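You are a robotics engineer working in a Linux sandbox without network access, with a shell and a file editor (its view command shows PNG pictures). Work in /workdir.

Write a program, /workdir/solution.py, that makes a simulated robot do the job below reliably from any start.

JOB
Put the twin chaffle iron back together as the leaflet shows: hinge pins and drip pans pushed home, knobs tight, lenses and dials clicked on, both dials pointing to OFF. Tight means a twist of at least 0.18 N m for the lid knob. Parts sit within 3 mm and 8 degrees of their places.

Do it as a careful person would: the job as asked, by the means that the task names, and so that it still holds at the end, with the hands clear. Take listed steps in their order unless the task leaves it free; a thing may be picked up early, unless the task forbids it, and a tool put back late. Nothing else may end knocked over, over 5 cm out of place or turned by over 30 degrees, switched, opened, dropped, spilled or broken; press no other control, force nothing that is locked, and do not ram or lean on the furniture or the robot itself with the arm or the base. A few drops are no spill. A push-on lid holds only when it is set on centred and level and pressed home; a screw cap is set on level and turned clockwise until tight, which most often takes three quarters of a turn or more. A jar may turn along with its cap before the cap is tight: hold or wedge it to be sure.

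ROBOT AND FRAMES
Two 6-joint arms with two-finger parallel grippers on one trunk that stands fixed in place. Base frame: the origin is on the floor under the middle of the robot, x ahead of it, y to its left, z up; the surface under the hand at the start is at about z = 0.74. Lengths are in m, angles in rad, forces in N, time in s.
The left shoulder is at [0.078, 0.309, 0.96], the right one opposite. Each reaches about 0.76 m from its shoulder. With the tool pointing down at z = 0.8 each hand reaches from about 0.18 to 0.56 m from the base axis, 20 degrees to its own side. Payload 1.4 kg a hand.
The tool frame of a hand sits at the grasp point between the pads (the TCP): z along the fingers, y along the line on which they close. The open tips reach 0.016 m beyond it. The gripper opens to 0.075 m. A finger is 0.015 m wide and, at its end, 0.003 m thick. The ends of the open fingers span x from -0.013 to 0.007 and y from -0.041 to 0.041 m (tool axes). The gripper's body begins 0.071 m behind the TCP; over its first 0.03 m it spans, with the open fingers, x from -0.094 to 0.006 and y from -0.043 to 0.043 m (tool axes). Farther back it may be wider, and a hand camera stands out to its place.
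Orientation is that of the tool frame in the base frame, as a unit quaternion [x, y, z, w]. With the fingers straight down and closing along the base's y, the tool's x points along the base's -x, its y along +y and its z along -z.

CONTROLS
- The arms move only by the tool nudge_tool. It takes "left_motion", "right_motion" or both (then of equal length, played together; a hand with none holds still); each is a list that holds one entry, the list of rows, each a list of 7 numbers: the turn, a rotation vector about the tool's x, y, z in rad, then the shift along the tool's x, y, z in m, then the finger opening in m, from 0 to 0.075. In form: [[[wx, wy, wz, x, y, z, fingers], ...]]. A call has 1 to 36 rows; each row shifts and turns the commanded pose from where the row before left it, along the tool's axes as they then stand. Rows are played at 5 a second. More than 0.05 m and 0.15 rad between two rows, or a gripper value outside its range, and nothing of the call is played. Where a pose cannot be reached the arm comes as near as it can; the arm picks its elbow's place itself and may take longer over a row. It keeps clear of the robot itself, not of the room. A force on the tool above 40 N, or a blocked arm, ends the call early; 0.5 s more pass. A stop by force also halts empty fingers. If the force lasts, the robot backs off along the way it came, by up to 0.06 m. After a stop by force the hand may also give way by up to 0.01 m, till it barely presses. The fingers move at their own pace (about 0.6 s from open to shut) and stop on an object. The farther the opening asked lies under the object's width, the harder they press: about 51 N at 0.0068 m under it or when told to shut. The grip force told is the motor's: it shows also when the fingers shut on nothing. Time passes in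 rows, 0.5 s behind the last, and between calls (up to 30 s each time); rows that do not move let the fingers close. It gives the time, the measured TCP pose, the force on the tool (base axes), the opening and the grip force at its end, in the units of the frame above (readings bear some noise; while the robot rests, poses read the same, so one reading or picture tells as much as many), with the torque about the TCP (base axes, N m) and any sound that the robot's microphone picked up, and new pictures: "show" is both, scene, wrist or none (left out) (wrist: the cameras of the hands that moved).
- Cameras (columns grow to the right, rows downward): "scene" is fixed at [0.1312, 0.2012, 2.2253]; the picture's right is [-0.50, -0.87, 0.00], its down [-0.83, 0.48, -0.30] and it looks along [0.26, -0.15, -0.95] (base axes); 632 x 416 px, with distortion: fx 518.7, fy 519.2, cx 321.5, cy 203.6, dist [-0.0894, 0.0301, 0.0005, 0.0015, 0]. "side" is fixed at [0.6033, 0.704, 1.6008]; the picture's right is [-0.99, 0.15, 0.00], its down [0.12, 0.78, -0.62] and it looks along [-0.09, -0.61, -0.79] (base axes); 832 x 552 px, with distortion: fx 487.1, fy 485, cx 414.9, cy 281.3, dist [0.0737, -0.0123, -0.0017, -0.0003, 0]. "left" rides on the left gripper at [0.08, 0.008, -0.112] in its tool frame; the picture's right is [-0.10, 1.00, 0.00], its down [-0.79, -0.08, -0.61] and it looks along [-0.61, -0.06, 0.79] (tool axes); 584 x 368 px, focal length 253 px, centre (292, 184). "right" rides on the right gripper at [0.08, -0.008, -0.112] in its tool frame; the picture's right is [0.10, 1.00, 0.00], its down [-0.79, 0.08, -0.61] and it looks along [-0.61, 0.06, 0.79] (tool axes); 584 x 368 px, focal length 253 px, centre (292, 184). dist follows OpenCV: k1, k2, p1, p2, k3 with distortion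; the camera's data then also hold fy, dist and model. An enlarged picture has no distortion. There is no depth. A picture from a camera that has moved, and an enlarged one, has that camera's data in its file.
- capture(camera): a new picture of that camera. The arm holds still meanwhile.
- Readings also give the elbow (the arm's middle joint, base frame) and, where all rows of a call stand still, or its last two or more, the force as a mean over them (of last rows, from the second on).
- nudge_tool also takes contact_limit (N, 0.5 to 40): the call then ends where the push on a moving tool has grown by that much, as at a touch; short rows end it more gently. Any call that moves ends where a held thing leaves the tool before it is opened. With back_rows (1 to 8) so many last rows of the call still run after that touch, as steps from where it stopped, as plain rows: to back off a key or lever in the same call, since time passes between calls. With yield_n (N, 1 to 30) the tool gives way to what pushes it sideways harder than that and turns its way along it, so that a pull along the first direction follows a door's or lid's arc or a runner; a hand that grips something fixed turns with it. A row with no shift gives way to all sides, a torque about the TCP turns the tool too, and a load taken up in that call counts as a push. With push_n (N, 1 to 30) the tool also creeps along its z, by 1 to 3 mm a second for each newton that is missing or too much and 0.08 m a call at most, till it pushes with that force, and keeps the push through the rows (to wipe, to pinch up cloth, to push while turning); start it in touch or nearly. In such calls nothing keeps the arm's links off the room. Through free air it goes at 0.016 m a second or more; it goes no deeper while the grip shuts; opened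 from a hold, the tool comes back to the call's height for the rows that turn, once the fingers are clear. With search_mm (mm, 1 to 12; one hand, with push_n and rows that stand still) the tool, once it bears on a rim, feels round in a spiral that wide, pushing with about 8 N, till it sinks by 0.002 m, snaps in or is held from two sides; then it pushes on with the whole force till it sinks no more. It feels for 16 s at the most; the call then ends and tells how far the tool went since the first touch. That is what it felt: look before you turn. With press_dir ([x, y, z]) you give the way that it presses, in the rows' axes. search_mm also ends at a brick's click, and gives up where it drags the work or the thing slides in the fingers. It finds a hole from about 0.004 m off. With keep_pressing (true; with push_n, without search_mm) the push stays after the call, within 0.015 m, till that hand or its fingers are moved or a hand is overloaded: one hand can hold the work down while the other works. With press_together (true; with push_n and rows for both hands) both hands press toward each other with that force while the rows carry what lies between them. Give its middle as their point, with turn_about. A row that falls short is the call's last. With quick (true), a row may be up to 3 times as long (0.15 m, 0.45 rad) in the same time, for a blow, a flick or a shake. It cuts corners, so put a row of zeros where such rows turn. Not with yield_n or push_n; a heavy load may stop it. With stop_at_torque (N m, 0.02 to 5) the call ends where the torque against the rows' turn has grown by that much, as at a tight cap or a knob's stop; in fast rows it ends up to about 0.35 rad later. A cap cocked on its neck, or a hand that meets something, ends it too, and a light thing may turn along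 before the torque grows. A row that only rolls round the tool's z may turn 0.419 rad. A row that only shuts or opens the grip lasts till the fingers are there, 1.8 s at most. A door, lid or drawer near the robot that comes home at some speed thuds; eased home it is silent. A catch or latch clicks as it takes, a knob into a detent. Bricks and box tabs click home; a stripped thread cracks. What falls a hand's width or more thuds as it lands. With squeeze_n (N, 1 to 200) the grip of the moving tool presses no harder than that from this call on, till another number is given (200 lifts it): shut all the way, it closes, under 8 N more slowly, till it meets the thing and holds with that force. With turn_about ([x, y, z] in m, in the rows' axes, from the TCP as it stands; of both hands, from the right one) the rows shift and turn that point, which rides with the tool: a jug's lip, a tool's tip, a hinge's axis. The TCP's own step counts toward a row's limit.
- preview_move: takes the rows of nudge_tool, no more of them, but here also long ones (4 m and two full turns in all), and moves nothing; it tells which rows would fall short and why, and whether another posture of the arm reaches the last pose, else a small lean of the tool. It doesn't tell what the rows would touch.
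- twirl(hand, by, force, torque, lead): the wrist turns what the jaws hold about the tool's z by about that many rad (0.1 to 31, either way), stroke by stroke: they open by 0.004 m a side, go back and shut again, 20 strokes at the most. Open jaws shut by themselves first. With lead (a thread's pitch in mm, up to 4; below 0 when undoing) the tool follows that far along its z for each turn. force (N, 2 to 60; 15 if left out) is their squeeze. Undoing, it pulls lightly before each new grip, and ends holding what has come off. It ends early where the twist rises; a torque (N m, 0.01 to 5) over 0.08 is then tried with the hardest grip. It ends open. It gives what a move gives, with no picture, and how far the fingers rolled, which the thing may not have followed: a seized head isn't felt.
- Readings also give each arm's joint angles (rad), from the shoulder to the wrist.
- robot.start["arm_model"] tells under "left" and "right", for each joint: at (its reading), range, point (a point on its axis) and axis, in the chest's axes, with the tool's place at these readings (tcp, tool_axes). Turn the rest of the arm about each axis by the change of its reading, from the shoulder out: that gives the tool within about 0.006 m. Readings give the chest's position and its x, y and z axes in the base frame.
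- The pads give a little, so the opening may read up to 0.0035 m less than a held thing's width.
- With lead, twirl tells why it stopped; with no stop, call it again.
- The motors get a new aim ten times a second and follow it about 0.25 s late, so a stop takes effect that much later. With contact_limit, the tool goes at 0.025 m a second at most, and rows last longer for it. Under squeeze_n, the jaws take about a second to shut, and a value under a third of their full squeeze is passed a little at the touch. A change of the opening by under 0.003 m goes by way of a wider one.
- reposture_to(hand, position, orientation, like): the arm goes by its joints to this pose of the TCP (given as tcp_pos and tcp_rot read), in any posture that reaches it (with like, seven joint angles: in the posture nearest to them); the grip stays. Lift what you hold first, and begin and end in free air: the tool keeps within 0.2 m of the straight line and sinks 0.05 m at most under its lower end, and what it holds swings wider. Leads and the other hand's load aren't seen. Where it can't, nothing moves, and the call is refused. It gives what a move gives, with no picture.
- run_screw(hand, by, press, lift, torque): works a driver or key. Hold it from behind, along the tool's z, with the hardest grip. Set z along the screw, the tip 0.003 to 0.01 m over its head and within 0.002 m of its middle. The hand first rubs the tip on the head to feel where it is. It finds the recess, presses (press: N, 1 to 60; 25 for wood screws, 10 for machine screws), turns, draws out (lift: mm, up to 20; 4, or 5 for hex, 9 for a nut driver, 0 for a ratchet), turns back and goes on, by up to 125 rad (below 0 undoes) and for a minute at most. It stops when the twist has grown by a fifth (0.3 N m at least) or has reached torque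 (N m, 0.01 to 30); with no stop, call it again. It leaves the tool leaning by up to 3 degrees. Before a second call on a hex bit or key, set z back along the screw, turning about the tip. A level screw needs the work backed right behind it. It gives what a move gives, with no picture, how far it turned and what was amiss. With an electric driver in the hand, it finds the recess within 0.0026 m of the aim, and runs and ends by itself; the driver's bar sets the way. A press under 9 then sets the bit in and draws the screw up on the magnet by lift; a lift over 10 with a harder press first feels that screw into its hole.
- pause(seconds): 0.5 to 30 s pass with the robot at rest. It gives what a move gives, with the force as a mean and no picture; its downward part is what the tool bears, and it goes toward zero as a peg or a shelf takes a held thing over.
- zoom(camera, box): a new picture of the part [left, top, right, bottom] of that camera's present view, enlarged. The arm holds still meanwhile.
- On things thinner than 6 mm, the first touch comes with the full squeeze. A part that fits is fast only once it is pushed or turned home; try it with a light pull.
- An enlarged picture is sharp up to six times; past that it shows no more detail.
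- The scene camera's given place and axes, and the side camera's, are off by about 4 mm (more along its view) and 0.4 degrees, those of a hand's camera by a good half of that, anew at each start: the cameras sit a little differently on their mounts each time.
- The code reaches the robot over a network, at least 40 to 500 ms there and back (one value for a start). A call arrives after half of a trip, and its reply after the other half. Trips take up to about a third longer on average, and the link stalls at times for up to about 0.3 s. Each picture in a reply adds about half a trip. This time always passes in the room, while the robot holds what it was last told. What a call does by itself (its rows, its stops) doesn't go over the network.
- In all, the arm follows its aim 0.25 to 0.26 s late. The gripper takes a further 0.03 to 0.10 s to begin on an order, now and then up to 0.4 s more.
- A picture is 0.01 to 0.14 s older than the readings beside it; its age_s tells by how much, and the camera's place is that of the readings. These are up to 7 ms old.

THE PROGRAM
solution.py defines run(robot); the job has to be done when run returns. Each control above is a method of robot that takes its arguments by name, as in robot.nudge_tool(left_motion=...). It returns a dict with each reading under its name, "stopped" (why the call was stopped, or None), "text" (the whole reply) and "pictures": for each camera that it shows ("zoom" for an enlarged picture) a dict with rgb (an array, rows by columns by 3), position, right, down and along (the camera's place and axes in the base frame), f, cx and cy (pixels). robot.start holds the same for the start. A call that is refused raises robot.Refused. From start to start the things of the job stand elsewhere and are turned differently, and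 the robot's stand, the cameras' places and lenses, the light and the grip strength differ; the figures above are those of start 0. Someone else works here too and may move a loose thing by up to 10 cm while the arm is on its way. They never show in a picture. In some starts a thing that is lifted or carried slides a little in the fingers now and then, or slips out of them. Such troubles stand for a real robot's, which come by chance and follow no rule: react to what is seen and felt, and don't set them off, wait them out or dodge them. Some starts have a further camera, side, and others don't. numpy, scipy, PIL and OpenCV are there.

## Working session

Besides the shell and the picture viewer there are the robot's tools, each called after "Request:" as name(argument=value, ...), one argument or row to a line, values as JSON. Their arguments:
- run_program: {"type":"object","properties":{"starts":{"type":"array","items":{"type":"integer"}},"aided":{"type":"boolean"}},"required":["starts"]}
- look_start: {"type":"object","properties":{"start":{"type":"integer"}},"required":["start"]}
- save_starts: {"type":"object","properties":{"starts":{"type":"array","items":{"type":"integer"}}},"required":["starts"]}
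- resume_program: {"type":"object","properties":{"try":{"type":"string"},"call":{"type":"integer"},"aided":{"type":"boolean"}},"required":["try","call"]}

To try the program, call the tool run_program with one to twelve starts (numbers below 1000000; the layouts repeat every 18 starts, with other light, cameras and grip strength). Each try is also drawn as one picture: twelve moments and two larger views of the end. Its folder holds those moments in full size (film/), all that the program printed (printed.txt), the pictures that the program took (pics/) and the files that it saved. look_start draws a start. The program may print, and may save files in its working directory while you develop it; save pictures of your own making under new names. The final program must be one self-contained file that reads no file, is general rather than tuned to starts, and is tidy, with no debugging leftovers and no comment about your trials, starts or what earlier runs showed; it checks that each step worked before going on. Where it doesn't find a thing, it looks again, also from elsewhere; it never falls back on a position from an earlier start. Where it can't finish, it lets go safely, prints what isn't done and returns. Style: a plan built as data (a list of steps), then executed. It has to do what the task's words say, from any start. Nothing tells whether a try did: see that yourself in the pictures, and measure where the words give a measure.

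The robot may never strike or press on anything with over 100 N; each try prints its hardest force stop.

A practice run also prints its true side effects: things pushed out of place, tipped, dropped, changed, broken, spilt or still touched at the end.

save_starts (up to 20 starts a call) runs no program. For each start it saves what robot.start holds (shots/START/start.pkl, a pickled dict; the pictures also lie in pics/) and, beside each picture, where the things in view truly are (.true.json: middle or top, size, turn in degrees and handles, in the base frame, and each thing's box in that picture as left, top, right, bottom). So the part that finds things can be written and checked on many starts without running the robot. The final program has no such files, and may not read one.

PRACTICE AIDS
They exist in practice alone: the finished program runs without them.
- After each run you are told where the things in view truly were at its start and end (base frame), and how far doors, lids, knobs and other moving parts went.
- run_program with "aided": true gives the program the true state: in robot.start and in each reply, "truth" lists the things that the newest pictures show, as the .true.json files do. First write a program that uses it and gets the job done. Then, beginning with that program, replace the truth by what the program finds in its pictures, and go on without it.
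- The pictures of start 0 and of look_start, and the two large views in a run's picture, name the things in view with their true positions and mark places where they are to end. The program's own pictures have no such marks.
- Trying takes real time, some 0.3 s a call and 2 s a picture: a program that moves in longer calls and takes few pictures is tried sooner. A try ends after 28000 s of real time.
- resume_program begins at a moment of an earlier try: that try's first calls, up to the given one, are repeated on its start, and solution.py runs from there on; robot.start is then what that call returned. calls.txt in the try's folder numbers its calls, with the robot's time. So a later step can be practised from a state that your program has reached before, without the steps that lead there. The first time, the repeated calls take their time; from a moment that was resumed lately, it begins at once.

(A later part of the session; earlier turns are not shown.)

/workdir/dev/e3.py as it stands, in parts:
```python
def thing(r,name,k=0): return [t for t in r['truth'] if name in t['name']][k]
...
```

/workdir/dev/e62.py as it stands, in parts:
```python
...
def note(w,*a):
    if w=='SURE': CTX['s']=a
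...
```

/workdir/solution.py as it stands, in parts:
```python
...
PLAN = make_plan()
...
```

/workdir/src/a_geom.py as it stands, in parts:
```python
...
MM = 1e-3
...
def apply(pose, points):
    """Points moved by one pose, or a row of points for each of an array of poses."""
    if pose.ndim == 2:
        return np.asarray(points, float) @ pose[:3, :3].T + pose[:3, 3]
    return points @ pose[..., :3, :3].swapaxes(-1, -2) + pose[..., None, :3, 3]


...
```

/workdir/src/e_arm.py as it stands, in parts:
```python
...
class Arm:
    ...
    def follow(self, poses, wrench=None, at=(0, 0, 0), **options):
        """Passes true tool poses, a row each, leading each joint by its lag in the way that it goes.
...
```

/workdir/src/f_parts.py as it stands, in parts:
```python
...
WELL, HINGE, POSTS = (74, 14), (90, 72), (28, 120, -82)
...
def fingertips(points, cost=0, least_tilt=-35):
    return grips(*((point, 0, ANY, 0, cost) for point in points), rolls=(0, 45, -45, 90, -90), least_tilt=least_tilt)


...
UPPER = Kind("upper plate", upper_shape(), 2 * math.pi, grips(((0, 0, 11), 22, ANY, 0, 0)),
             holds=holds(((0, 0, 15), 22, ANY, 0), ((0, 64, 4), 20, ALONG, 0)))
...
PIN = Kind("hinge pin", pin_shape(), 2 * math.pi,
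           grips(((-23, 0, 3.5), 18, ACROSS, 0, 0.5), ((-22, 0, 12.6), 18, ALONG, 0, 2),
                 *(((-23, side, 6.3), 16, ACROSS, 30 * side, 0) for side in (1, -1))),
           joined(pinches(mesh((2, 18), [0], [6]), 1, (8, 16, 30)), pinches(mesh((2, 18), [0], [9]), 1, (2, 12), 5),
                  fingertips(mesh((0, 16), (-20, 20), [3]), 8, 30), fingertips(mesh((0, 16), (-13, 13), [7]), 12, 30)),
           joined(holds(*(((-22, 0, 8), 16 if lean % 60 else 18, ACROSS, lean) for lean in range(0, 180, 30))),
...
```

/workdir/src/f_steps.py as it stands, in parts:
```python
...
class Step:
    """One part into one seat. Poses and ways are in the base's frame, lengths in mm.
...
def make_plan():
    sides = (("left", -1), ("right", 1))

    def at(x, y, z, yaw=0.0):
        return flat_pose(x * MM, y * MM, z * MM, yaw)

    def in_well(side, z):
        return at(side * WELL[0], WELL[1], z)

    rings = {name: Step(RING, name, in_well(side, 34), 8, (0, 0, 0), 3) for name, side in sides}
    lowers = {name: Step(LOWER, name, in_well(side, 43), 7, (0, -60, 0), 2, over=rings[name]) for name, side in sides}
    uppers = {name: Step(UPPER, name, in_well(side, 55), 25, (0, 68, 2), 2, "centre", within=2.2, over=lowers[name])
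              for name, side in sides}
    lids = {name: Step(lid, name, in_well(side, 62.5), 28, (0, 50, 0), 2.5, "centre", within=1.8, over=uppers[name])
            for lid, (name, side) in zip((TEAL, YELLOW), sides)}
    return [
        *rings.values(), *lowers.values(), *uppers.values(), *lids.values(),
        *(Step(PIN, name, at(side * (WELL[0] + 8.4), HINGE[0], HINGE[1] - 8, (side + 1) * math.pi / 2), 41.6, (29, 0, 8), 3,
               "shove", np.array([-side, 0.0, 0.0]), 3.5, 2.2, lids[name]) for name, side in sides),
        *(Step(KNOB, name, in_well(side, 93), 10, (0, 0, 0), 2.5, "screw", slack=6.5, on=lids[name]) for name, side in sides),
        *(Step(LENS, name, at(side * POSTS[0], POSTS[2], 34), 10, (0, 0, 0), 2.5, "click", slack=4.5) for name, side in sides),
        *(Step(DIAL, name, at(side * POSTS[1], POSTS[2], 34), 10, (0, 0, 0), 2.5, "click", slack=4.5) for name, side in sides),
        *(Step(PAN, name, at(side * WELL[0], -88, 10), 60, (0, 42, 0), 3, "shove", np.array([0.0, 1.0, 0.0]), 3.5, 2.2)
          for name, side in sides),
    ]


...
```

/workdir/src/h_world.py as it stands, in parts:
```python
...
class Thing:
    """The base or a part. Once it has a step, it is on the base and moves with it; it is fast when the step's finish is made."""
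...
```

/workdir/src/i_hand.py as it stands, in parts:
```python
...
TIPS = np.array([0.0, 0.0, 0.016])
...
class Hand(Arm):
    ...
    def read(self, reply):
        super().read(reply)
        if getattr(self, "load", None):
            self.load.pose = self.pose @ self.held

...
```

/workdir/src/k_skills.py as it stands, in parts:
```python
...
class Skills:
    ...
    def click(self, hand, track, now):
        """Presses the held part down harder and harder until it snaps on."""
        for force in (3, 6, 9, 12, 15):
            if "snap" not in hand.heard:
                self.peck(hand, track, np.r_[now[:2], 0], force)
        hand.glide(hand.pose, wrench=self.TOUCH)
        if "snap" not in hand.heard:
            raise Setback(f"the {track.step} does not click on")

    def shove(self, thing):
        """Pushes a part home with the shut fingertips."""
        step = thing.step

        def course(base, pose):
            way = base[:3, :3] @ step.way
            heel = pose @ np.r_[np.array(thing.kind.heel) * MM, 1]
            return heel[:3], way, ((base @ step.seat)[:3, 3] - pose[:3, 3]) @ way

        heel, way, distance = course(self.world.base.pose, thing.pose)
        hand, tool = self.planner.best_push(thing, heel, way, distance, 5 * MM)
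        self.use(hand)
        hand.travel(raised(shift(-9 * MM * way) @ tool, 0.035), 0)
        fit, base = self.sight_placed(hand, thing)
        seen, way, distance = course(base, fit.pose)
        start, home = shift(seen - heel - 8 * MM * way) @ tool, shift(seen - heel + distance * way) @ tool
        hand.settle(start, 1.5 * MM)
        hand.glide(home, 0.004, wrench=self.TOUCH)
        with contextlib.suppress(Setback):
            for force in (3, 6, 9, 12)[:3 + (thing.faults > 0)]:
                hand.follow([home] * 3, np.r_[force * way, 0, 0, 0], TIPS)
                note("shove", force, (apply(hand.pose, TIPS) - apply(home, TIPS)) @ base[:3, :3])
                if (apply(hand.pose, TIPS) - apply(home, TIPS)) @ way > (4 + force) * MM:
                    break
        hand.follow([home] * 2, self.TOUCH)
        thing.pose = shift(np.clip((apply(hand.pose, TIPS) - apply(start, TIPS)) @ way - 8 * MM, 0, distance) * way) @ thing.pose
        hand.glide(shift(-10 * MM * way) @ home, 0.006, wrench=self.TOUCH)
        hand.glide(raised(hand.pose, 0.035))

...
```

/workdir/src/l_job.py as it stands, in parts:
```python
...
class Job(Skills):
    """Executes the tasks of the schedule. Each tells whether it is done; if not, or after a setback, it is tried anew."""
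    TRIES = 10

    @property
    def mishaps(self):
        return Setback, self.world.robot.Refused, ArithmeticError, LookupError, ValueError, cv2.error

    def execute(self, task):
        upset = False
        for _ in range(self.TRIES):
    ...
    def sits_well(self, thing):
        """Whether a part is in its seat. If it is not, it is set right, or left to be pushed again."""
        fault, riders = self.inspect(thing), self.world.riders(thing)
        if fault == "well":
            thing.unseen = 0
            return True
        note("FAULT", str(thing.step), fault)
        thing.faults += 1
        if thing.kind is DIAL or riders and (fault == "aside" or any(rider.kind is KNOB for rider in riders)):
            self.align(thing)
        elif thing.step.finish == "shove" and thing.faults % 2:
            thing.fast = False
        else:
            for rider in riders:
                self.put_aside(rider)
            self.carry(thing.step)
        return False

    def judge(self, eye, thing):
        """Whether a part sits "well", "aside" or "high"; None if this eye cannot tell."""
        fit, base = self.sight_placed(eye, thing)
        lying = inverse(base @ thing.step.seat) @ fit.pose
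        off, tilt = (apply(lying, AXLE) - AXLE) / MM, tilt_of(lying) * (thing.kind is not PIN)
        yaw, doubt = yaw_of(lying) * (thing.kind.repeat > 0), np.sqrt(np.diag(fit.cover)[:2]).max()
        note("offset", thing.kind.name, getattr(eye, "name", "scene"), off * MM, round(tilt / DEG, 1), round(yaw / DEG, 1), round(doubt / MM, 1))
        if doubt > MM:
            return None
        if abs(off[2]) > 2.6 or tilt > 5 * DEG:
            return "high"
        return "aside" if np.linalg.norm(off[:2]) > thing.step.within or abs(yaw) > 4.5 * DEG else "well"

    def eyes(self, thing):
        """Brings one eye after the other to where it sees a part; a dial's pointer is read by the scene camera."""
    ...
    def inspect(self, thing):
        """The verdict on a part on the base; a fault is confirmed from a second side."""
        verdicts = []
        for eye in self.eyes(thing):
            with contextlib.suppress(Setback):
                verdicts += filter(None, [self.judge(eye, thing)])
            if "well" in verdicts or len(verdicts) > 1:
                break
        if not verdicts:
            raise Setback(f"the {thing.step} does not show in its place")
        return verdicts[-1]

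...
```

```bash
cd /workdir/runs; grep -h "offset upper" 04[0-9]*/log.txt | python3 -c "
import sys,re,numpy as np
A=[]
for l in sys.stdin:
    m=re.search(r'\[(.*?)\]',l); A.append([float(x) for x in m.group(1).split()])
A=np.array(A); n=np.linalg.norm(A[:,:2],axis=1); k=n<2.2
print(len(A),A[k].mean(0),A[k].std(0),np.sort(n).round(1))
"; grep -hE "offset (teal|yellow)" 04[0-9]*/log.txt | python3 -c "
import sys,re,numpy as np
A=[]
for l in sys.stdin:
    m=re.search(r'\[(.*?)\]',l); A.append([float(x) for x in m.group(1).split()])
A=np.array(A); n=np.linalg.norm(A[:,:2],axis=1); k=n<1.8
print(len(A),A[k].mean(0),A[k].std(0))
"; for f in 04[0-9]*/log.txt; do grep -E "shove|offset hinge pin (left|right)|offset drip" $f; done | python3 -c "
import sys,re
cur=[]
for l in sys.stdin:
    m=re.search(r'\[(.*?)\]',l)
    if not m: continue
    v=[float(x) for x in m.group(1).split()]
    if 'shove' in l:
        f=int(l.split()[1])
        if f==3: cur=[]
        cur.append((f,v))
    else:
        if cur and 'hinge' in l and len(cur)>1:
            s=1 if cur[-1][1][0]>cur[0][1][0] else -1
            print(round(v[0],1),[ (f,round(s*w[0],1)) for f,w in cur], [round(cur[-1][1][i]-cur[0][1][i],1) for i in (1,2)])
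        cur=[]
" | sort -n; sed -n 268,313p /workdir/src/k_skills.py
```

```text
61 [0.04181818 0.42727273 0.39272727] [0.81434657 0.75207701 0.35463402] [0.3 0.3 0.4 0.4 0.4 0.4 0.4 0.5 0.5 0.6 0.7 0.7 0.7 0.8 0.8 0.8 0.8 0.9
 0.9 0.9 0.9 0.9 0.9 1.  1.  1.  1.1 1.1 1.2 1.2 1.2 1.2 1.2 1.2 1.3 1.3
 1.3 1.3 1.4 1.4 1.4 1.4 1.5 1.5 1.5 1.6 1.6 1.7 1.7 1.7 1.8 1.8 1.9 1.9
 2.1 2.3 2.4 2.4 2.8 2.8 3.3]
375 [0.12052402 0.10786026 0.11135371] [0.48286598 0.62637047 0.51768075]
-14.4 [(3, 2.5), (6, 3.6), (9, 5.4)] [-0.8, -1.4]
-13.2 [(3, -10.2), (6, -8.5), (9, -6.9)] [-0.5, 1.7]
-9.7 [(3, -11.4), (6, -9.8), (9, -8.0), (12, -6.1)] [-0.3, 2.9]
-9.3 [(3, -12.1), (6, -10.0), (9, -8.6)] [-0.8, 1.7]
-8.8 [(3, -2.3), (6, -1.3), (9, 1.4), (12, 2.7)] [-0.9, -3.0]
-8.7 [(3, -11.4), (6, -10.1), (9, -7.9)] [-0.2, 2.1]
-8.7 [(3, -2.8), (6, -0.2), (9, 1.4)] [-1.5, -1.2]
-7.3 [(3, -0.9), (6, 0.9), (9, 2.1), (12, 4.6)] [-6.7, -4.9]
-5.2 [(3, -5.1), (6, -3.3), (9, -0.2)] [-0.5, 0.7]
-2.5 [(3, -0.8), (6, -0.0), (9, 1.3)] [-1.3, -1.8]
-0.5 [(3, -1.1), (6, 0.9), (9, 2.3)] [-0.9, 0.7]
-0.0 [(3, 3.6), (6, 7.1), (9, 9.7)] [-1.4, 1.0]
0.1 [(3, -4.5), (6, 4.3), (9, 6.0)] [1.0, 1.9]
0.1 [(3, 1.0), (6, 3.9), (9, 6.5)] [-0.9, 0.2]
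0.1 [(3, 2.9), (6, 4.7), (9, 7.1)] [-0.5, 0.3]
0.1 [(3, 3.9), (6, 5.1), (9, 6.3)] [0.1, 0.7]
0.2 [(3, -4.6), (6, 4.9), (9, 6.5)] [0.5, 2.3]
0.2 [(3, 2.5), (6, 4.3), (9, 6.7)] [0.0, 0.5]
0.2 [(3, 2.5), (6, 5.2), (9, 8.2)] [0.0, -0.2]
0.2 [(3, 2.7), (6, 5.9), (9, 9.7)] [-1.6, 0.7]
0.2 [(3, 3.0), (6, 5.4), (9, 8.9)] [-0.2, -0.2]
0.2 [(3, 3.1), (6, 5.8), (9, 9.0)] [-1.6, 0.4]
0.2 [(3, 3.6), (6, 6.9), (9, 9.6)] [-2.1, 0.9]
0.3 [(3, -2.2), (6, 4.0), (9, 6.1)] [-0.8, 0.9]
0.3 [(3, 0.5), (6, 3.9), (9, 7.0)] [-0.3, 1.5]
0.3 [(3, 2.2), (6, 2.8), (9, 4.1)] [0.0, 0.1]
0.3 [(3, 2.9), (6, 3.8), (9, 5.0)] [1.0, 0.0]
0.3 [(3, 2.9), (6, 4.2), (9, 5.4)] [-1.0, -0.1]
0.3 [(3, 2.9), (6, 4.7), (9, 7.9)] [-0.2, 0.5]
0.3 [(3, 3.2), (6, 5.5), (9, 8.9)] [-1.3, 0.2]
0.3 [(3, 3.3), (6, 5.9), (9, 8.7)] [-1.0, 0.1]
0.4 [(3, -0.8), (6, 1.1), (9, 3.7)] [-0.7, 0.2]
0.4 [(3, 3.0), (6, 6.1), (9, 9.3)] [0.2, 0.6]
0.4 [(3, 3.1), (6, 5.7), (9, 8.8)] [-0.5, -0.4]
0.4 [(3, 3.5), (6, 6.7), (9, 9.0)] [-0.7, 2.0]
0.4 [(3, 3.6), (6, 5.2), (9, 8.6), (12, 10.2)] [-1.1, 0.4]
0.5 [(3, -5.0), (6, -3.2), (9, 6.5)] [0.5, 1.6]
0.5 [(3, 0.2), (6, 2.1), (9, 4.4)] [-0.5, 0.1]
0.5 [(3, 3.2), (6, 5.7), (9, 8.0)] [-0.4, -0.3]
0.5 [(3, 3.3), (6, 5.5), (9, 8.7)] [-0.4, 0.6]
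0.5 [(3, 3.3), (6, 6.4), (9, 9.2)] [-1.7, 1.0]
0.7 [(3, -0.3), (6, 2.9), (9, 4.2), (12, 5.0)] [-0.9, -2.6]
0.7 [(3, 2.9), (6, 5.4), (9, 8.9)] [-1.6, 1.1]
0.7 [(3, 3.4), (6, 5.4), (9, 8.5)] [-1.3, -1.2]
0.8 [(3, -0.6), (6, 1.1), (9, 3.1)] [-1.3, 0.9]
0.8 [(3, -0.8), (6, 3.2), (9, 4.4)] [-0.8, -0.1]
0.8 [(3, 0.1), (6, 1.5), (9, 3.1), (12, 5.6)] [-2.2, 1.6]
0.8 [(3, 2.2), (6, 3.6), (9, 5.9)] [-0.9, -2.2]
0.8 [(3, 2.7), (6, 5.0), (9, 7.9)] [1.8, -0.3]
0.8 [(3, 3.1), (6, 6.4), (9, 9.5)] [1.2, 0.9]
0.9 [(3, 3.4), (6, 6.2), (9, 8.5)] [-2.3, 1.2]
0.9 [(3, 3.4), (6, 6.7), (9, 9.6)] [-0.1, -0.4]
1.0 [(3, 0.9), (6, 2.8), (9, 3.8)] [1.5, -0.1]
1.0 [(3, 3.3), (6, 6.5), (9, 9.4)] [-1.2, 0.5]
1.0 [(3, 3.6), (6, 5.9), (9, 8.9)] [-1.1, 0.7]
1.1 [(3, 3.6), (6, 5.2), (9, 8.2)] [-1.2, 0.8]
1.2 [(3, 3.2), (6, 5.7), (9, 9.0)] [0.2, 0.4]
1.3 [(3, 2.9), (6, 5.5), (9, 7.7)] [-2.0, 1.6]
1.4 [(3, 0.4), (6, 2.0), (9, 3.9), (12, 6.7)] [-2.7, 1.5]
1.4 [(3, 2.4), (6, 5.5), (9, 8.4)] [-0.9, 0.1]
1.7 [(3, 1.9), (6, 2.9), (9, 4.3)] [-0.3, 0.5]
2.1 [(3, -1.9), (6, -0.6), (9, 4.5)] [1.7, -1.6]
        self.let_go(hand)
        thing.pose = thing.pose if tilt_of(pose) else level(thing.pose)

    def drag(self, move):
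        """Slides a thing over the table, pinched or hooked by the shut fingertips."""
        hand, thing, drags, heavy = move.hand, move.thing, move.grips, move.thing is self.world.base
        slide, opening = (move.stopover - thing.pose)[:3, 3], drags.openings[move.grip]
        self.approach(hand, thing, drags.poses[move.grip], opening)
        hand.grip(0, squeeze_n=200 if heavy else 12)
        start = hand.pose
        note("drag", hand.width * 1e3, opening * 1e3, slide)
        if heavy:
            self.haul(hand, shift(slide) @ start)
        else:
            self.draw(hand, shift(slide) @ start, 1.5 * (opening == 0))
        hand.glide(hand.pose, wrench=self.TOUCH)
        note("dragged", twist_between(start, hand.pose))
        self.world.move(thing, shift(*(hand.pose - start)[:2, 3], 0) @ thing.pose)
        hand.grip(opening)
        hand.glide(backed(hand.pose, 0.035), 0.006)

    def draw(self, hand, goal, press):
        """Takes a light thing along, aiming farther by as much as the hand stays short."""
        lead = np.zeros(3)
        for _ in range(3):
            hand.glide(shift(lead) @ goal, 0.01, wrench=np.r_[-press * UP, 0, 0, 0], at=TIPS)
            short = (goal - hand.pose)[:3, 3] * (1, 1, 0)
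            note("short", short, (hand.pose - goal)[2, 3] / MM)
            if np.linalg.norm(short) < 8 * MM:
                break
            lead = np.clip(lead + short, -0.04, 0.04)

    def haul(self, hand, goal):
        """Takes a heavy thing along by short stretches, each begun with the last one's pull, until it sticks or the fingers ride up."""
        ways = []
        for _ in range(20):
            *short, risen = (goal - hand.pose)[:3, 3] * (1, 1, -1)
            ways.append(np.linalg.norm(short))
            note("short", short, twist_between(goal, hand.pose)[2:] / (MM, DEG, DEG, DEG) * MM, hand.width / MM, np.array(hand.reply[hand.name + "_wrist_force"]) * MM)
            if ways[-1] < 8 * MM or risen > 6 * MM or len(ways) > 3 and ways[-3] - ways[-1] < 0.016:
                break
            stretch = hand.steps(hand.pose, shift(*-unit(short) * max(ways[-1] - 0.022, 0), risen) @ goal, 0.008)
            if len(ways) > 1:
                hand.tug(stretch)
            else:
                hand.follow(stretch, np.r_[11 * unit(short), 0, 0, 0, 0], TIPS)
```

```bash
cd /workdir; grep -n "faults" src/*.py; python3 - <<'E'
import re
def sub(f,a,b):
    s=open(f).read(); assert s.count(a)==1,(f,a,s.count(a)); open(f,'w').write(s.replace(a,b))
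sub('src/k_skills.py','''            for force in (3, 6, 9, 12)[:3 + (thing.faults > 0)]:
                hand.follow([home] * 3, np.r_[force * way, 0, 0, 0], TIPS)
                note("shove", force, (apply(hand.pose, TIPS) - apply(home, TIPS)) @ base[:3, :3])
                if (apply(hand.pose, TIPS) - apply(home, TIPS)) @ way > (4 + force) * MM:
                    break
''','''            for force in (3, 6, 9, 12, 15):
                hand.follow([home] * 3, np.r_[force * way, 0, 0, 0], TIPS)
                note("shove", force, (apply(hand.pose, TIPS) - apply(home, TIPS)) @ base[:3, :3])
                off = (apply(hand.pose, TIPS) - apply(home, TIPS)) / MM
                binds = step.kind is PIN and off @ way < 0.5 * force and np.linalg.norm(np.cross(off, way)) < 5
                if off @ way > 4 + force or force >= (12 if thing.faults or thing.nudges else 9) and not binds:
                    break
''')
sub('src/k_skills.py','"""Pushes a part home with the shut fingertips."""','"""Pushes a part home with the shut fingertips, and harder if a pin feels to bind."""')
sub('src/l_job.py','''        note("FAULT", str(thing.step), fault)
        thing.faults += 1
''','''        note("FAULT", str(thing.step), fault)
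        if fault == "short":
            thing.nudges, thing.fast = thing.nudges + 1, False
            return False
        thing.faults += 1
''')
sub('src/l_job.py','''"""Whether a part sits "well", "aside" or "high"; None if this eye cannot tell."""''','''"""Whether a part sits "well", "aside" or "high", or a pin just "short" of home; None if this eye cannot tell."""''')
sub('src/l_job.py','''            return "high"
''','''            return "high"
        if thing.kind is PIN and -6 < off[0] < -1.1 and thing.nudges < 2:
            return "short"
''')
sub('src/l_job.py','''"""The verdict on a part on the base; a fault is confirmed from a second side."""''','''"""The verdict on a part on the base; a fault that takes more than a push is confirmed from a second side."""''')
sub('src/l_job.py','''if "well" in verdicts or len(verdicts) > 1:''','''if "well" in verdicts or "short" in verdicts or len(verdicts) > 1:''')
sub('src/l_job.py','TRIES = 10','TRIES = 12')
sub('src/f_steps.py','''Step(UPPER, name, in_well(side, 55), 25, (0, 68, 2), 2, "centre", within=2.2, over=lowers[name])
              for name, side in sides}''','''Step(UPPER, name, at(side * WELL[0], WELL[1] - 0.5, 55), 25, (0, 68, 2), 2, "centre", within=2,
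                         over=lowers[name]) for name, side in sides}''')
E
grep -n "class Thing" -A22 src/h_world.py; grep -n "TRIES" src/*.py
```

```text
src/h_world.py:13:    faults: int = 0
src/k_skills.py:438:            for force in (3, 6, 9, 12)[:3 + (thing.faults > 0)]:
src/l_job.py:130:        thing.faults += 1
src/l_job.py:133:        elif thing.step.finish == "shove" and thing.faults % 2:
6:class Thing:
7-    """The base or a part. Once it has a step, it is on the base and moves with it; it is fast when the step's finish is made."""
8-    kind: Kind
9-    pose: np.ndarray
10-    step: object = None
11-    fast: bool = False
12-    checked: bool = False
13-    faults: int = 0
14-    unseen: int = 0
15-
16-    @property
17-    def solid(self):
18-        return self.kind.shape, self.pose
19-
20-    @property
21-    def askew(self):
22-        """Whether it lies in any other way than upright on the table."""
23-        return not np.allclose(self.pose, level(self.pose))
24-
25-    @property
26-    def surround(self):
27-        return apply(self.pose, 1.3 * self.kind.shape.hull)
28-
src/l_job.py:7:    TRIES = 12
src/l_job.py:15:        for _ in range(self.TRIES):
```

```bash
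cd /workdir; sed -i 's/^    unseen: int = 0$/    nudges: int = 0\n    unseen: int = 0/' src/h_world.py; grep -n "Thing(" src/*.py; cd dev && python3 build.py; cd ..; diff /tmp/final_v3.py solution.py; python3 -c "
import solution as s, numpy as np
t=s.Thing(s.PIN,np.eye(4)); print(t.nudges,t.unseen,[ (str(p),p.seat[:3,3],p.within) for p in s.PLAN[4:6]])"
```

```text
src/h_world.py:225:        self.base = self.base or Thing(BASE, pose)
src/h_world.py:236:                self.things.append(Thing(kind, pose))
src/k_skills.py:199:                self.world.things.append(Thing(kind, pose))
2943 lines; longest 145 over 130: 29
1259,1260c1259,1260
<     uppers = {name: Step(UPPER, name, in_well(side, 55), 25, (0, 68, 2), 2, "centre", within=2.2, over=lowers[name])
<               for name, side in sides}
---
>     uppers = {name: Step(UPPER, name, at(side * WELL[0], WELL[1] - 0.5, 55), 25, (0, 68, 2), 2, "centre", within=2,
>                          over=lowers[name]) for name, side in sides}
1413a1414
>     nudges: int = 0
2606c2607
<         """Pushes a part home with the shut fingertips."""
---
>         """Pushes a part home with the shut fingertips, and harder if a pin feels to bind."""
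2624c2625
<             for force in (3, 6, 9, 12)[:3 + (thing.faults > 0)]:
---
>             for force in (3, 6, 9, 12, 15):
2626c2627,2629
<                 if (apply(hand.pose, TIPS) - apply(home, TIPS)) @ way > (4 + force) * MM:
---
>                 off = (apply(hand.pose, TIPS) - apply(home, TIPS)) / MM
>                 binds = step.kind is PIN and off @ way < 0.5 * force and np.linalg.norm(np.cross(off, way)) < 5
>                 if off @ way > 4 + force or force >= (12 if thing.faults or thing.nudges else 9) and not binds:
2701c2704
<     TRIES = 10
---
>     TRIES = 12
2817a2821,2823
>         if fault == "short":
>             thing.nudges, thing.fast = thing.nudges + 1, False
>             return False
2830c2836
<         """Whether a part sits "well", "aside" or "high"; None if this eye cannot tell."""
---
>         """Whether a part sits "well", "aside" or "high", or a pin just "short" of home; None if this eye cannot tell."""
2838a2845,2846
>         if thing.kind is PIN and -6 < off[0] < -1.1 and thing.nudges < 2:
>             return "short"
2850c2858
<         """The verdict on a part on the base; a fault is confirmed from a second side."""
---
>         """The verdict on a part on the base; a fault that takes more than a push is confirmed from a second side."""
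2855c2863
<             if "well" in verdicts or len(verdicts) > 1:
---
>             if "well" in verdicts or "short" in verdicts or len(verdicts) > 1:
0 0 [('upper plate (left)', array([-0.074 ,  0.0135,  0.055 ]), 2), ('upper plate (right)', array([0.074 , 0.0135, 0.055 ]), 2)]
```

Request:
run_program(
  starts=[336,338,340,341,342,343,344,345,346,347],
)

```text
start 336: the program ran to its end; ended at 2511 s after 1159 calls; force stops 0; side effects: none; picture: runs/051_start336/film.png
truly, at the start (base frame, m): twin chaffle iron base middle [0.534, -0.02, 0.781], turned -90.0 degrees; heating ring middle [0.375, 0.119, 0.744], turned 171.0 degrees; lower waffle plate middle [0.526, 0.216, 0.748], turned 93.0 degrees; upper waffle plate middle [0.408, 0.416, 0.764], turned 29.0 degrees; teal iron lid middle [0.638, 0.396, 0.755], turned 151.0 degrees; hinge pin middle [0.342, 0.209, 0.748], turned 158.0 degrees; drip pan middle [0.79, 0.266, 0.75], turned 76.0 degrees; heating ring middle [0.318, -0.282, 0.744], turned 73.0 degrees; lower waffle plate middle [0.471, -0.274, 0.748], turned -3.0 degrees; upper waffle plate middle [0.382, -0.441, 0.764], turned -119.0 degrees; yellow iron lid middle [0.705, -0.462, 0.755], turned 16.0 degrees; hinge pin middle [0.69, -0.208, 0.748], turned -129.0 degrees; drip pan middle [0.657, -0.316, 0.75], turned -87.0 degrees; lid knob middle [0.302, -0.135, 0.75], turned -135.0 degrees; heat dial middle [0.372, 0.025, 0.749], turned -104.0 degrees; lamp lens middle [0.343, -0.06, 0.747], turned 80.0 degrees
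truly, at the end (base frame, m): twin chaffle iron base middle [0.534, -0.02, 0.781], turned -90.0 degrees; heating ring middle [0.547, 0.054, 0.778], turned -129.0 degrees; lower waffle plate middle [0.531, -0.094, 0.792], turned -90.0 degrees; upper waffle plate middle [0.557, 0.054, 0.82], turned -89.0 degrees; teal iron lid middle [0.561, 0.054, 0.817], turned -89.0 degrees; hinge pin middle [0.623, 0.063, 0.811], turned -90.0 degrees; drip pan middle [0.446, -0.094, 0.76], turned -90.0 degrees; heating ring middle [0.547, -0.094, 0.778], turned 28.0 degrees; lower waffle plate middle [0.53, 0.054, 0.792], turned -90.0 degrees; upper waffle plate middle [0.56, -0.094, 0.82], turned -90.0 degrees; yellow iron lid middle [0.563, -0.093, 0.817], turned -90.0 degrees; hinge pin middle [0.624, -0.103, 0.811], turned 90.0 degrees; drip pan middle [0.446, 0.054, 0.76], turned -90.0 degrees; lid knob middle [0.55, -0.094, 0.843], turned 129.0 degrees; heat dial middle [0.452, 0.1, 0.783], turned -92.0 degrees; lamp lens middle [0.452, 0.008, 0.781], turned 87.0 degrees
Setback while trying to fit the lower plate (left): the lower plate is not where it was
Setback while trying to fit the lower plate (right): the left arm was stopped: stopped in row 9 (left hand): the held thing left the tool; the commanded pose is now the measured one
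The iron is put together.

start 338: the program ran to its end; ended at 2580 s after 1219 calls; force stops 0; side effects: none; picture: runs/051_start338/film.png
truly, at the start (base frame, m): twin chaffle iron base middle [0.577, -0.172, 0.781], turned 4.0 degrees; heating ring middle [0.363, 0.102, 0.744], turned -120.0 degrees; lower waffle plate middle [0.498, 0.176, 0.748], turned -79.0 degrees; upper waffle plate middle [0.384, 0.345, 0.764], turned 66.0 degrees; teal iron lid middle [0.706, 0.241, 0.755], turned -26.0 degrees; hinge pin middle [0.499, 0.053, 0.748], turned -41.0 degrees; drip pan middle [0.644, 0.007, 0.75], turned 115.0 degrees; heating ring middle [0.352, -0.328, 0.744], turned 127.0 degrees; lower waffle plate middle [0.492, -0.41, 0.748], turned -92.0 degrees; upper waffle plate middle [0.343, -0.541, 0.764], turned -91.0 degrees; yellow iron lid middle [0.569, -0.598, 0.755], turned 138.0 degrees; hinge pin middle [0.659, -0.36, 0.748], turned 119.0 degrees; drip pan middle [0.761, -0.432, 0.75], turned -161.0 degrees; lid knob middle [0.304, -0.111, 0.75], turned -135.0 degrees; heat dial middle [0.429, 0.016, 0.749], turned 12.0 degrees; lamp lens middle [0.476, -0.002, 0.747], turned 17.0 degrees
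truly, at the end (base frame, m): twin chaffle iron base middle [0.547, -0.173, 0.781], turned 4.0 degrees; heating ring middle [0.621, -0.154, 0.778], turned -153.0 degrees; lower waffle plate middle [0.621, -0.173, 0.792], turned 4.0 degrees; upper waffle plate middle [0.62, -0.146, 0.82], turned 3.0 degrees; teal iron lid middle [0.472, -0.15, 0.817], turned 5.0 degrees; hinge pin middle [0.459, -0.089, 0.811], turned 3.0 degrees; drip pan middle [0.479, -0.266, 0.76], turned 4.0 degrees; heating ring middle [0.473, -0.163, 0.778], turned 87.0 degrees; lower waffle plate middle [0.474, -0.183, 0.792], turned 4.0 degrees; upper waffle plate middle [0.472, -0.154, 0.82], turned 4.0 degrees; yellow iron lid middle [0.62, -0.141, 0.817], turned 4.0 degrees; hinge pin middle [0.624, -0.078, 0.811], turned -176.0 degrees; drip pan middle [0.627, -0.256, 0.76], turned 4.0 degrees; lid knob middle [0.621, -0.156, 0.843], turned 102.0 degrees; heat dial middle [0.433, -0.262, 0.783], turned 4.0 degrees; lamp lens middle [0.524, -0.257, 0.781], turned 40.0 degrees
Setback while trying to fit the heating ring (right): the right arm was stopped: stopped in row 17 (right hand): the held thing left the tool; the commanded pose is now the measured one
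The iron is put together.

start 340: the program ran to its end; ended at 2359 s after 1234 calls; force stops 0; side effects: none; picture: runs/051_start340/film.png
truly, at the start (base frame, m): twin chaffle iron base middle [0.55, -0.011, 0.781], turned -90.0 degrees; heating ring middle [0.339, 0.255, 0.744], turned 77.0 degrees; lower waffle plate middle [0.481, 0.214, 0.748], turned -83.0 degrees; upper waffle plate middle [0.42, 0.44, 0.764], turned 178.0 degrees; teal iron lid middle [0.695, 0.411, 0.755], turned -98.0 degrees; hinge pin middle [0.619, 0.221, 0.748], turned -113.0 degrees; drip pan middle [0.71, 0.261, 0.75], turned -6.0 degrees; heating ring middle [0.299, -0.096, 0.744], turned -95.0 degrees; lower waffle plate middle [0.479, -0.276, 0.748], turned -96.0 degrees; upper waffle plate middle [0.377, -0.469, 0.764], turned -97.0 degrees; yellow iron lid middle [0.567, -0.445, 0.755], turned -107.0 degrees; hinge pin middle [0.368, -0.108, 0.748], turned 101.0 degrees; drip pan middle [0.625, -0.27, 0.75], turned -78.0 degrees; lid knob middle [0.386, 0.084, 0.75], turned 159.0 degrees; heat dial middle [0.438, 0.338, 0.749], turned 108.0 degrees; lamp lens middle [0.336, 0.18, 0.747], turned 168.0 degrees
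truly, at the end (base frame, m): twin chaffle iron base middle [0.519, 0.015, 0.781], turned -92.0 degrees; heating ring middle [0.536, 0.088, 0.778], turned -11.0 degrees; lower waffle plate middle [0.518, 0.089, 0.792], turned -92.0 degrees; upper waffle plate middle [0.547, 0.087, 0.82], turned -91.0 degrees; teal iron lid middle [0.55, 0.087, 0.817], turned -91.0 degrees; hinge pin middle [0.611, 0.095, 0.811], turned -90.0 degrees; drip pan middle [0.428, -0.055, 0.76], turned -92.0 degrees; heating ring middle [0.531, -0.06, 0.778], turned -180.0 degrees; lower waffle plate middle [0.511, -0.059, 0.792], turned -91.0 degrees; upper waffle plate middle [0.542, -0.059, 0.82], turned -92.0 degrees; yellow iron lid middle [0.544, -0.059, 0.817], turned -91.0 degrees; hinge pin middle [0.605, -0.07, 0.811], turned 88.0 degrees; drip pan middle [0.433, 0.091, 0.76], turned -92.0 degrees; lid knob middle [0.537, 0.087, 0.843], turned 60.0 degrees; heat dial middle [0.44, 0.138, 0.783], turned -94.0 degrees; lamp lens middle [0.438, 0.046, 0.781], turned 122.0 degrees
Setback while trying to fit the hinge pin (left): the hinge pin (left) does not go in
The iron is put together.

start 341: the program ran to its end; ended at 2172 s after 1226 calls; force stops 0; side effects: none; picture: runs/051_start341/film.png
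truly, at the start (base frame, m): twin chaffle iron base middle [0.534, -0.07, 0.781], turned -90.0 degrees; heating ring middle [0.314, 0.091, 0.744], turned -97.0 degrees; lower waffle plate middle [0.557, 0.178, 0.748], turned 78.0 degrees; upper waffle plate middle [0.327, 0.386, 0.764], turned -103.0 degrees; teal iron lid middle [0.554, 0.392, 0.755], turned 13.0 degrees; hinge pin middle [0.69, -0.02, 0.748], turned 3.0 degrees; drip pan middle [0.753, 0.251, 0.75], turned 72.0 degrees; heating ring middle [0.303, -0.304, 0.744], turned 167.0 degrees; lower waffle plate middle [0.479, -0.308, 0.748], turned -84.0 degrees; upper waffle plate middle [0.424, -0.469, 0.764], turned 5.0 degrees; yellow iron lid middle [0.639, -0.44, 0.755], turned 178.0 degrees; hinge pin middle [0.358, -0.145, 0.748], turned -156.0 degrees; drip pan middle [0.679, -0.281, 0.75], turned 7.0 degrees; lid knob middle [0.418, 0.16, 0.75], turned -13.0 degrees; heat dial middle [0.685, 0.057, 0.749], turned 153.0 degrees; lamp lens middle [0.339, -0.367, 0.747], turned -165.0 degrees
truly, at the end (base frame, m): twin chaffle iron base middle [0.558, -0.234, 0.781], turned -89.0 degrees; heating ring middle [0.569, -0.159, 0.778], turned -19.0 degrees; lower waffle plate middle [0.556, -0.308, 0.792], turned -88.0 degrees; upper waffle plate middle [0.584, -0.308, 0.82], turned -88.0 degrees; teal iron lid middle [0.584, -0.16, 0.817], turned -89.0 degrees; hinge pin middle [0.65, -0.315, 0.811], turned 91.0 degrees; drip pan middle [0.471, -0.31, 0.76], turned -89.0 degrees; heating ring middle [0.572, -0.307, 0.778], turned -120.0 degrees; lower waffle plate middle [0.552, -0.161, 0.792], turned -90.0 degrees; upper waffle plate middle [0.582, -0.159, 0.82], turned -90.0 degrees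; yellow iron lid middle [0.587, -0.308, 0.817], turned -88.0 degrees; hinge pin middle [0.645, -0.149, 0.811], turned -88.0 degrees; drip pan middle [0.468, -0.163, 0.76], turned -89.0 degrees; lid knob middle [0.572, -0.159, 0.843], turned -91.0 degrees; heat dial middle [0.478, -0.356, 0.783], turned -90.0 degrees; lamp lens middle [0.475, -0.208, 0.781], turned 164.0 degrees
Setback while trying to fit the teal lid (left): the teal lid (left) does not go in
The iron is put together.

start 342: the program ran to its end; ended at 2373 s after 1257 calls; force stops 0; side effects: none; picture: runs/051_start342/film.png
truly, at the start (base frame, m): twin chaffle iron base middle [0.534, -0.02, 0.781], turned -90.0 degrees; heating ring middle [0.285, 0.144, 0.744], turned 142.0 degrees; lower waffle plate middle [0.539, 0.222, 0.748], turned 67.0 degrees; upper waffle plate middle [0.372, 0.323, 0.764], turned -7.0 degrees; teal iron lid middle [0.528, 0.407, 0.755], turned 173.0 degrees; hinge pin middle [0.375, 0.088, 0.748], turned 110.0 degrees; drip pan middle [0.688, 0.21, 0.75], turned -26.0 degrees; heating ring middle [0.312, -0.166, 0.744], turned 93.0 degrees; lower waffle plate middle [0.438, -0.28, 0.748], turned -4.0 degrees; upper waffle plate middle [0.348, -0.453, 0.764], turned 109.0 degrees; yellow iron lid middle [0.521, -0.482, 0.755], turned -10.0 degrees; hinge pin middle [0.683, 0.015, 0.748], turned 127.0 degrees; drip pan middle [0.658, -0.325, 0.75], turned -169.0 degrees; lid knob middle [0.37, 0.21, 0.75], turned 142.0 degrees; heat dial middle [0.321, -0.052, 0.749], turned -154.0 degrees; lamp lens middle [0.35, 0.15, 0.747], turned -93.0 degrees
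truly, at the end (base frame, m): twin chaffle iron base middle [0.475, -0.146, 0.781], turned -90.0 degrees; heating ring middle [0.49, -0.071, 0.778], turned -144.0 degrees; lower waffle plate middle [0.471, -0.219, 0.792], turned -90.0 degrees; upper waffle plate middle [0.5, -0.219, 0.82], turned -91.0 degrees; teal iron lid middle [0.503, -0.072, 0.817], turned -89.0 degrees; hinge pin middle [0.566, -0.063, 0.811], turned -90.0 degrees; drip pan middle [0.388, -0.219, 0.76], turned -90.0 degrees; heating ring middle [0.491, -0.219, 0.778], turned 25.0 degrees; lower waffle plate middle [0.471, -0.072, 0.792], turned -90.0 degrees; upper waffle plate middle [0.499, -0.072, 0.82], turned -89.0 degrees; yellow iron lid middle [0.503, -0.219, 0.817], turned -90.0 degrees; hinge pin middle [0.566, -0.228, 0.811], turned 90.0 degrees; drip pan middle [0.387, -0.071, 0.76], turned -90.0 degrees; lid knob middle [0.49, -0.219, 0.843], turned 101.0 degrees; heat dial middle [0.394, -0.266, 0.783], turned -91.0 degrees; lamp lens middle [0.393, -0.174, 0.781], turned -88.0 degrees
Setback while trying to fit the upper plate (left): the upper plate is not where it was
The iron is put together.

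start 343: the program ran to its end; ended at 1858 s after 1035 calls; force stops 0; side effects: none; picture: runs/051_start343/film.png
truly, at the start (base frame, m): twin chaffle iron base middle [0.596, -0.064, 0.781], turned -86.0 degrees; heating ring middle [0.344, 0.214, 0.744], turned -134.0 degrees; lower waffle plate middle [0.562, 0.164, 0.748], turned -91.0 degrees; upper waffle plate middle [0.371, 0.357, 0.764], turned 48.0 degrees; teal iron lid middle [0.714, 0.356, 0.755], turned -17.0 degrees; hinge pin middle [0.499, 0.35, 0.748], turned 89.0 degrees; drip pan middle [0.711, 0.164, 0.75], turned -171.0 degrees; heating ring middle [0.386, 0.037, 0.744], turned 180.0 degrees; lower waffle plate middle [0.57, -0.311, 0.748], turned -70.0 degrees; upper waffle plate middle [0.402, -0.532, 0.764], turned -160.0 degrees; yellow iron lid middle [0.719, -0.538, 0.755], turned 152.0 degrees; hinge pin middle [0.566, -0.484, 0.748], turned -106.0 degrees; drip pan middle [0.739, -0.312, 0.75], turned 79.0 degrees; lid knob middle [0.367, 0.132, 0.75], turned 175.0 degrees; heat dial middle [0.351, -0.153, 0.749], turned 111.0 degrees; lamp lens middle [0.321, -0.013, 0.747], turned 111.0 degrees
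truly, at the end (base frame, m): twin chaffle iron base middle [0.596, -0.064, 0.781], turned -86.0 degrees; heating ring middle [0.617, -0.137, 0.778], turned 178.0 degrees; lower waffle plate middle [0.587, 0.008, 0.792], turned -86.0 degrees; upper waffle plate middle [0.615, 0.012, 0.82], turned -86.0 degrees; teal iron lid middle [0.618, 0.011, 0.817], turned -85.0 degrees; hinge pin middle [0.679, 0.025, 0.811], turned -86.0 degrees; drip pan middle [0.503, 0.004, 0.76], turned -86.0 degrees; heating ring middle [0.604, 0.01, 0.778], turned 134.0 degrees; lower waffle plate middle [0.599, -0.139, 0.792], turned -85.0 degrees; upper waffle plate middle [0.625, -0.135, 0.82], turned -87.0 degrees; yellow iron lid middle [0.63, -0.135, 0.817], turned -85.0 degrees; hinge pin middle [0.692, -0.14, 0.811], turned 94.0 degrees; drip pan middle [0.514, -0.144, 0.76], turned -86.0 degrees; lid knob middle [0.605, 0.011, 0.843], turned 87.0 degrees; heat dial middle [0.524, -0.19, 0.783], turned -83.0 degrees; lamp lens middle [0.512, -0.043, 0.781], turned 26.0 degrees
Setback while trying to fit the hinge pin (right): the hinge pin is not where it was
Setback while trying to fit the lid knob (left): the right arm was stopped: stopped in row 11 (right hand): the held thing left the tool; the commanded pose is now the measured one
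The iron is put together.

start 344: the program ran to its end; ended at 1818 s after 953 calls; force stops 0; side effects: none; picture: runs/051_start344/film.png
truly, at the start (base frame, m): twin chaffle iron base middle [0.523, -0.08, 0.781], turned -93.0 degrees; heating ring middle [0.325, 0.137, 0.744], turned -99.0 degrees; lower waffle plate middle [0.471, 0.153, 0.748], turned 90.0 degrees; upper waffle plate middle [0.342, 0.35, 0.764], turned 143.0 degrees; teal iron lid middle [0.553, 0.355, 0.755], turned 2.0 degrees; hinge pin middle [0.666, 0.127, 0.748], turned -64.0 degrees; drip pan middle [0.678, 0.261, 0.75], turned 86.0 degrees; heating ring middle [0.327, -0.02, 0.744], turned -119.0 degrees; lower waffle plate middle [0.476, -0.321, 0.748], turned -98.0 degrees; upper waffle plate middle [0.404, -0.529, 0.764], turned -56.0 degrees; yellow iron lid middle [0.588, -0.558, 0.755], turned 160.0 degrees; hinge pin middle [0.708, -0.415, 0.748], turned 25.0 degrees; drip pan middle [0.64, -0.312, 0.75], turned -132.0 degrees; lid knob middle [0.361, 0.221, 0.75], turned 129.0 degrees; heat dial middle [0.318, -0.281, 0.749], turned 168.0 degrees; lamp lens middle [0.28, 0.052, 0.747], turned 126.0 degrees
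truly, at the end (base frame, m): twin chaffle iron base middle [0.523, -0.08, 0.781], turned -93.0 degrees; heating ring middle [0.534, -0.154, 0.778], turned 161.0 degrees; lower waffle plate middle [0.516, -0.154, 0.792], turned -92.0 degrees; upper waffle plate middle [0.544, -0.156, 0.82], turned -93.0 degrees; teal iron lid middle [0.555, -0.007, 0.817], turned -93.0 degrees; hinge pin middle [0.617, -0.002, 0.811], turned -94.0 degrees; drip pan middle [0.431, -0.148, 0.76], turned -93.0 degrees; heating ring middle [0.541, -0.007, 0.778], turned 169.0 degrees; lower waffle plate middle [0.524, -0.006, 0.792], turned -92.0 degrees; upper waffle plate middle [0.552, -0.007, 0.82], turned -93.0 degrees; yellow iron lid middle [0.547, -0.155, 0.817], turned -93.0 degrees; hinge pin middle [0.609, -0.168, 0.811], turned 87.0 degrees; drip pan middle [0.439, -0.002, 0.76], turned -93.0 degrees; lid knob middle [0.534, -0.155, 0.843], turned 25.0 degrees; heat dial middle [0.435, -0.196, 0.783], turned -95.0 degrees; lamp lens middle [0.44, -0.104, 0.781], turned 173.0 degrees
Setback while trying to fit the teal lid (left): the left arm was stopped: stopped in row 13 (left hand): the held thing left the tool; the commanded pose is now the measured one
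The iron is put together.

start 345: the program ran to its end; ended at 2015 s after 1067 calls; force stops 0; side effects: none; picture: runs/051_start345/film.png
truly, at the start (base frame, m): twin chaffle iron base middle [0.579, 0.024, 0.781], turned 0.0 degrees; heating ring middle [0.356, 0.052, 0.744], turned 16.0 degrees; lower waffle plate middle [0.473, 0.311, 0.748], turned -84.0 degrees; upper waffle plate middle [0.358, 0.5, 0.764], turned 13.0 degrees; teal iron lid middle [0.688, 0.496, 0.755], turned -106.0 degrees; hinge pin middle [0.458, 0.198, 0.748], turned 12.0 degrees; drip pan middle [0.665, 0.329, 0.75], turned 13.0 degrees; heating ring middle [0.339, -0.252, 0.744], turned -10.0 degrees; lower waffle plate middle [0.509, -0.221, 0.748], turned 19.0 degrees; upper waffle plate middle [0.423, -0.45, 0.764], turned 10.0 degrees; yellow iron lid middle [0.688, -0.426, 0.755], turned -151.0 degrees; hinge pin middle [0.408, -0.331, 0.748], turned -174.0 degrees; drip pan middle [0.64, -0.246, 0.75], turned -179.0 degrees; lid knob middle [0.534, 0.185, 0.75], turned -50.0 degrees; heat dial middle [0.383, -0.06, 0.749], turned 3.0 degrees; lamp lens middle [0.32, 0.212, 0.747], turned 67.0 degrees
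truly, at the end (base frame, m): twin chaffle iron base middle [0.579, 0.024, 0.781], turned 0.0 degrees; heating ring middle [0.505, 0.039, 0.778], turned 94.0 degrees; lower waffle plate middle [0.654, 0.02, 0.792], turned -1.0 degrees; upper waffle plate middle [0.505, 0.048, 0.82], turned 0.0 degrees; teal iron lid middle [0.505, 0.052, 0.817], turned 0.0 degrees; hinge pin middle [0.496, 0.115, 0.811], turned 0.0 degrees; drip pan middle [0.504, -0.064, 0.76], turned 0.0 degrees; heating ring middle [0.653, 0.038, 0.778], turned 42.0 degrees; lower waffle plate middle [0.505, 0.019, 0.792], turned -1.0 degrees; upper waffle plate middle [0.652, 0.049, 0.82], turned -3.0 degrees; yellow iron lid middle [0.652, 0.051, 0.817], turned -1.0 degrees; hinge pin middle [0.662, 0.114, 0.811], turned 180.0 degrees; drip pan middle [0.652, -0.065, 0.76], turned 0.0 degrees; lid knob middle [0.505, 0.038, 0.843], turned -94.0 degrees; heat dial middle [0.458, -0.057, 0.783], turned -2.0 degrees; lamp lens middle [0.606, -0.058, 0.781], turned 16.0 degrees
The iron is put together.

start 346: the program ran to its end; ended at 2191 s after 1159 calls; force stops 0; side effects: none; picture: runs/051_start346/film.png
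truly, at the start (base frame, m): twin chaffle iron base middle [0.579, -0.065, 0.781], turned 177.0 degrees; heating ring middle [0.488, 0.098, 0.744], turned -174.0 degrees; lower waffle plate middle [0.488, 0.21, 0.748], turned -91.0 degrees; upper waffle plate middle [0.396, 0.437, 0.764], turned 91.0 degrees; teal iron lid middle [0.566, 0.389, 0.755], turned 109.0 degrees; hinge pin middle [0.694, 0.333, 0.748], turned 126.0 degrees; drip pan middle [0.657, 0.171, 0.75], turned -174.0 degrees; heating ring middle [0.371, -0.093, 0.744], turned 94.0 degrees; lower waffle plate middle [0.487, -0.272, 0.748], turned -82.0 degrees; upper waffle plate middle [0.383, -0.437, 0.764], turned -6.0 degrees; yellow iron lid middle [0.598, -0.476, 0.755], turned 175.0 degrees; hinge pin middle [0.524, -0.366, 0.748], turned 7.0 degrees; drip pan middle [0.651, -0.277, 0.75], turned -154.0 degrees; lid knob middle [0.364, -0.161, 0.75], turned 119.0 degrees; heat dial middle [0.325, 0.168, 0.749], turned -5.0 degrees; lamp lens middle [0.293, -0.011, 0.747], turned -118.0 degrees
truly, at the end (base frame, m): twin chaffle iron base middle [0.564, -0.049, 0.781], turned 175.0 degrees; heating ring middle [0.489, -0.057, 0.778], turned -159.0 degrees; lower waffle plate middle [0.638, -0.05, 0.792], turned 175.0 degrees; upper waffle plate middle [0.488, -0.067, 0.82], turned 176.0 degrees; teal iron lid middle [0.636, -0.082, 0.817], turned 176.0 degrees; hinge pin middle [0.474, -0.132, 0.811], turned -6.0 degrees; drip pan middle [0.647, 0.033, 0.76], turned 175.0 degrees; heating ring middle [0.636, -0.07, 0.778], turned 123.0 degrees; lower waffle plate middle [0.49, -0.038, 0.792], turned 175.0 degrees; upper waffle plate middle [0.636, -0.077, 0.82], turned 175.0 degrees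; yellow iron lid middle [0.488, -0.07, 0.817], turned 176.0 degrees; hinge pin middle [0.64, -0.145, 0.811], turned 175.0 degrees; drip pan middle [0.497, 0.045, 0.76], turned 175.0 degrees; lid knob middle [0.637, -0.067, 0.843], turned 159.0 degrees; heat dial middle [0.451, 0.043, 0.783], turned 175.0 degrees; lamp lens middle [0.599, 0.031, 0.781], turned -54.0 degrees
Setback while trying to bring the base within reach: the right arm was stopped: stopped in row 6 (right hand): the held thing left the tool; the commanded pose is now the measured one
Setback while trying to fit the lid knob (left): the right arm is held back
The iron is put together.

start 347: the program ran to its end; ended at 2275 s after 1143 calls; force stops 0; side effects: none; picture: runs/051_start347/film.png
truly, at the start (base frame, m): twin chaffle iron base middle [0.56, -0.006, 0.781], turned -89.0 degrees; heating ring middle [0.315, 0.222, 0.744], turned -147.0 degrees; lower waffle plate middle [0.542, 0.324, 0.748], turned -84.0 degrees; upper waffle plate middle [0.378, 0.479, 0.764], turned 49.0 degrees; teal iron lid middle [0.602, 0.519, 0.755], turned -68.0 degrees; hinge pin middle [0.36, 0.343, 0.748], turned 137.0 degrees; drip pan middle [0.748, 0.341, 0.75], turned -19.0 degrees; heating ring middle [0.32, -0.2, 0.744], turned -37.0 degrees; lower waffle plate middle [0.456, -0.233, 0.748], turned 93.0 degrees; upper waffle plate middle [0.406, -0.433, 0.764], turned -113.0 degrees; yellow iron lid middle [0.711, -0.4, 0.755], turned -88.0 degrees; hinge pin middle [0.704, 0.043, 0.748], turned 98.0 degrees; drip pan middle [0.592, -0.271, 0.75], turned -76.0 degrees; lid knob middle [0.382, 0.009, 0.75], turned 171.0 degrees; heat dial middle [0.303, 0.075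, 0.749], turned -171.0 degrees; lamp lens middle [0.381, 0.264, 0.747], turned 14.0 degrees
truly, at the end (base frame, m): twin chaffle iron base middle [0.521, -0.117, 0.781], turned -88.0 degrees; heating ring middle [0.533, -0.042, 0.778], turned -84.0 degrees; lower waffle plate middle [0.521, -0.191, 0.792], turned -87.0 degrees; upper waffle plate middle [0.549, -0.19, 0.82], turned -88.0 degrees; teal iron lid middle [0.547, -0.042, 0.817], turned -88.0 degrees; hinge pin middle [0.608, -0.031, 0.811], turned -88.0 degrees; drip pan middle [0.436, -0.194, 0.76], turned -88.0 degrees; heating ring middle [0.539, -0.19, 0.778], turned -92.0 degrees; lower waffle plate middle [0.514, -0.043, 0.792], turned -88.0 degrees; upper waffle plate middle [0.543, -0.041, 0.82], turned -89.0 degrees; yellow iron lid middle [0.552, -0.189, 0.817], turned -87.0 degrees; hinge pin middle [0.614, -0.196, 0.811], turned 92.0 degrees; drip pan middle [0.43, -0.045, 0.76], turned -88.0 degrees; lid knob middle [0.533, -0.041, 0.843], turned 172.0 degrees; heat dial middle [0.444, -0.24, 0.783], turned -90.0 degrees; lamp lens middle [0.44, -0.148, 0.781], turned 34.0 degrees
Setback while trying to fit the upper plate (left): the upper plate has moved in the fingers
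The iron is put together.
```

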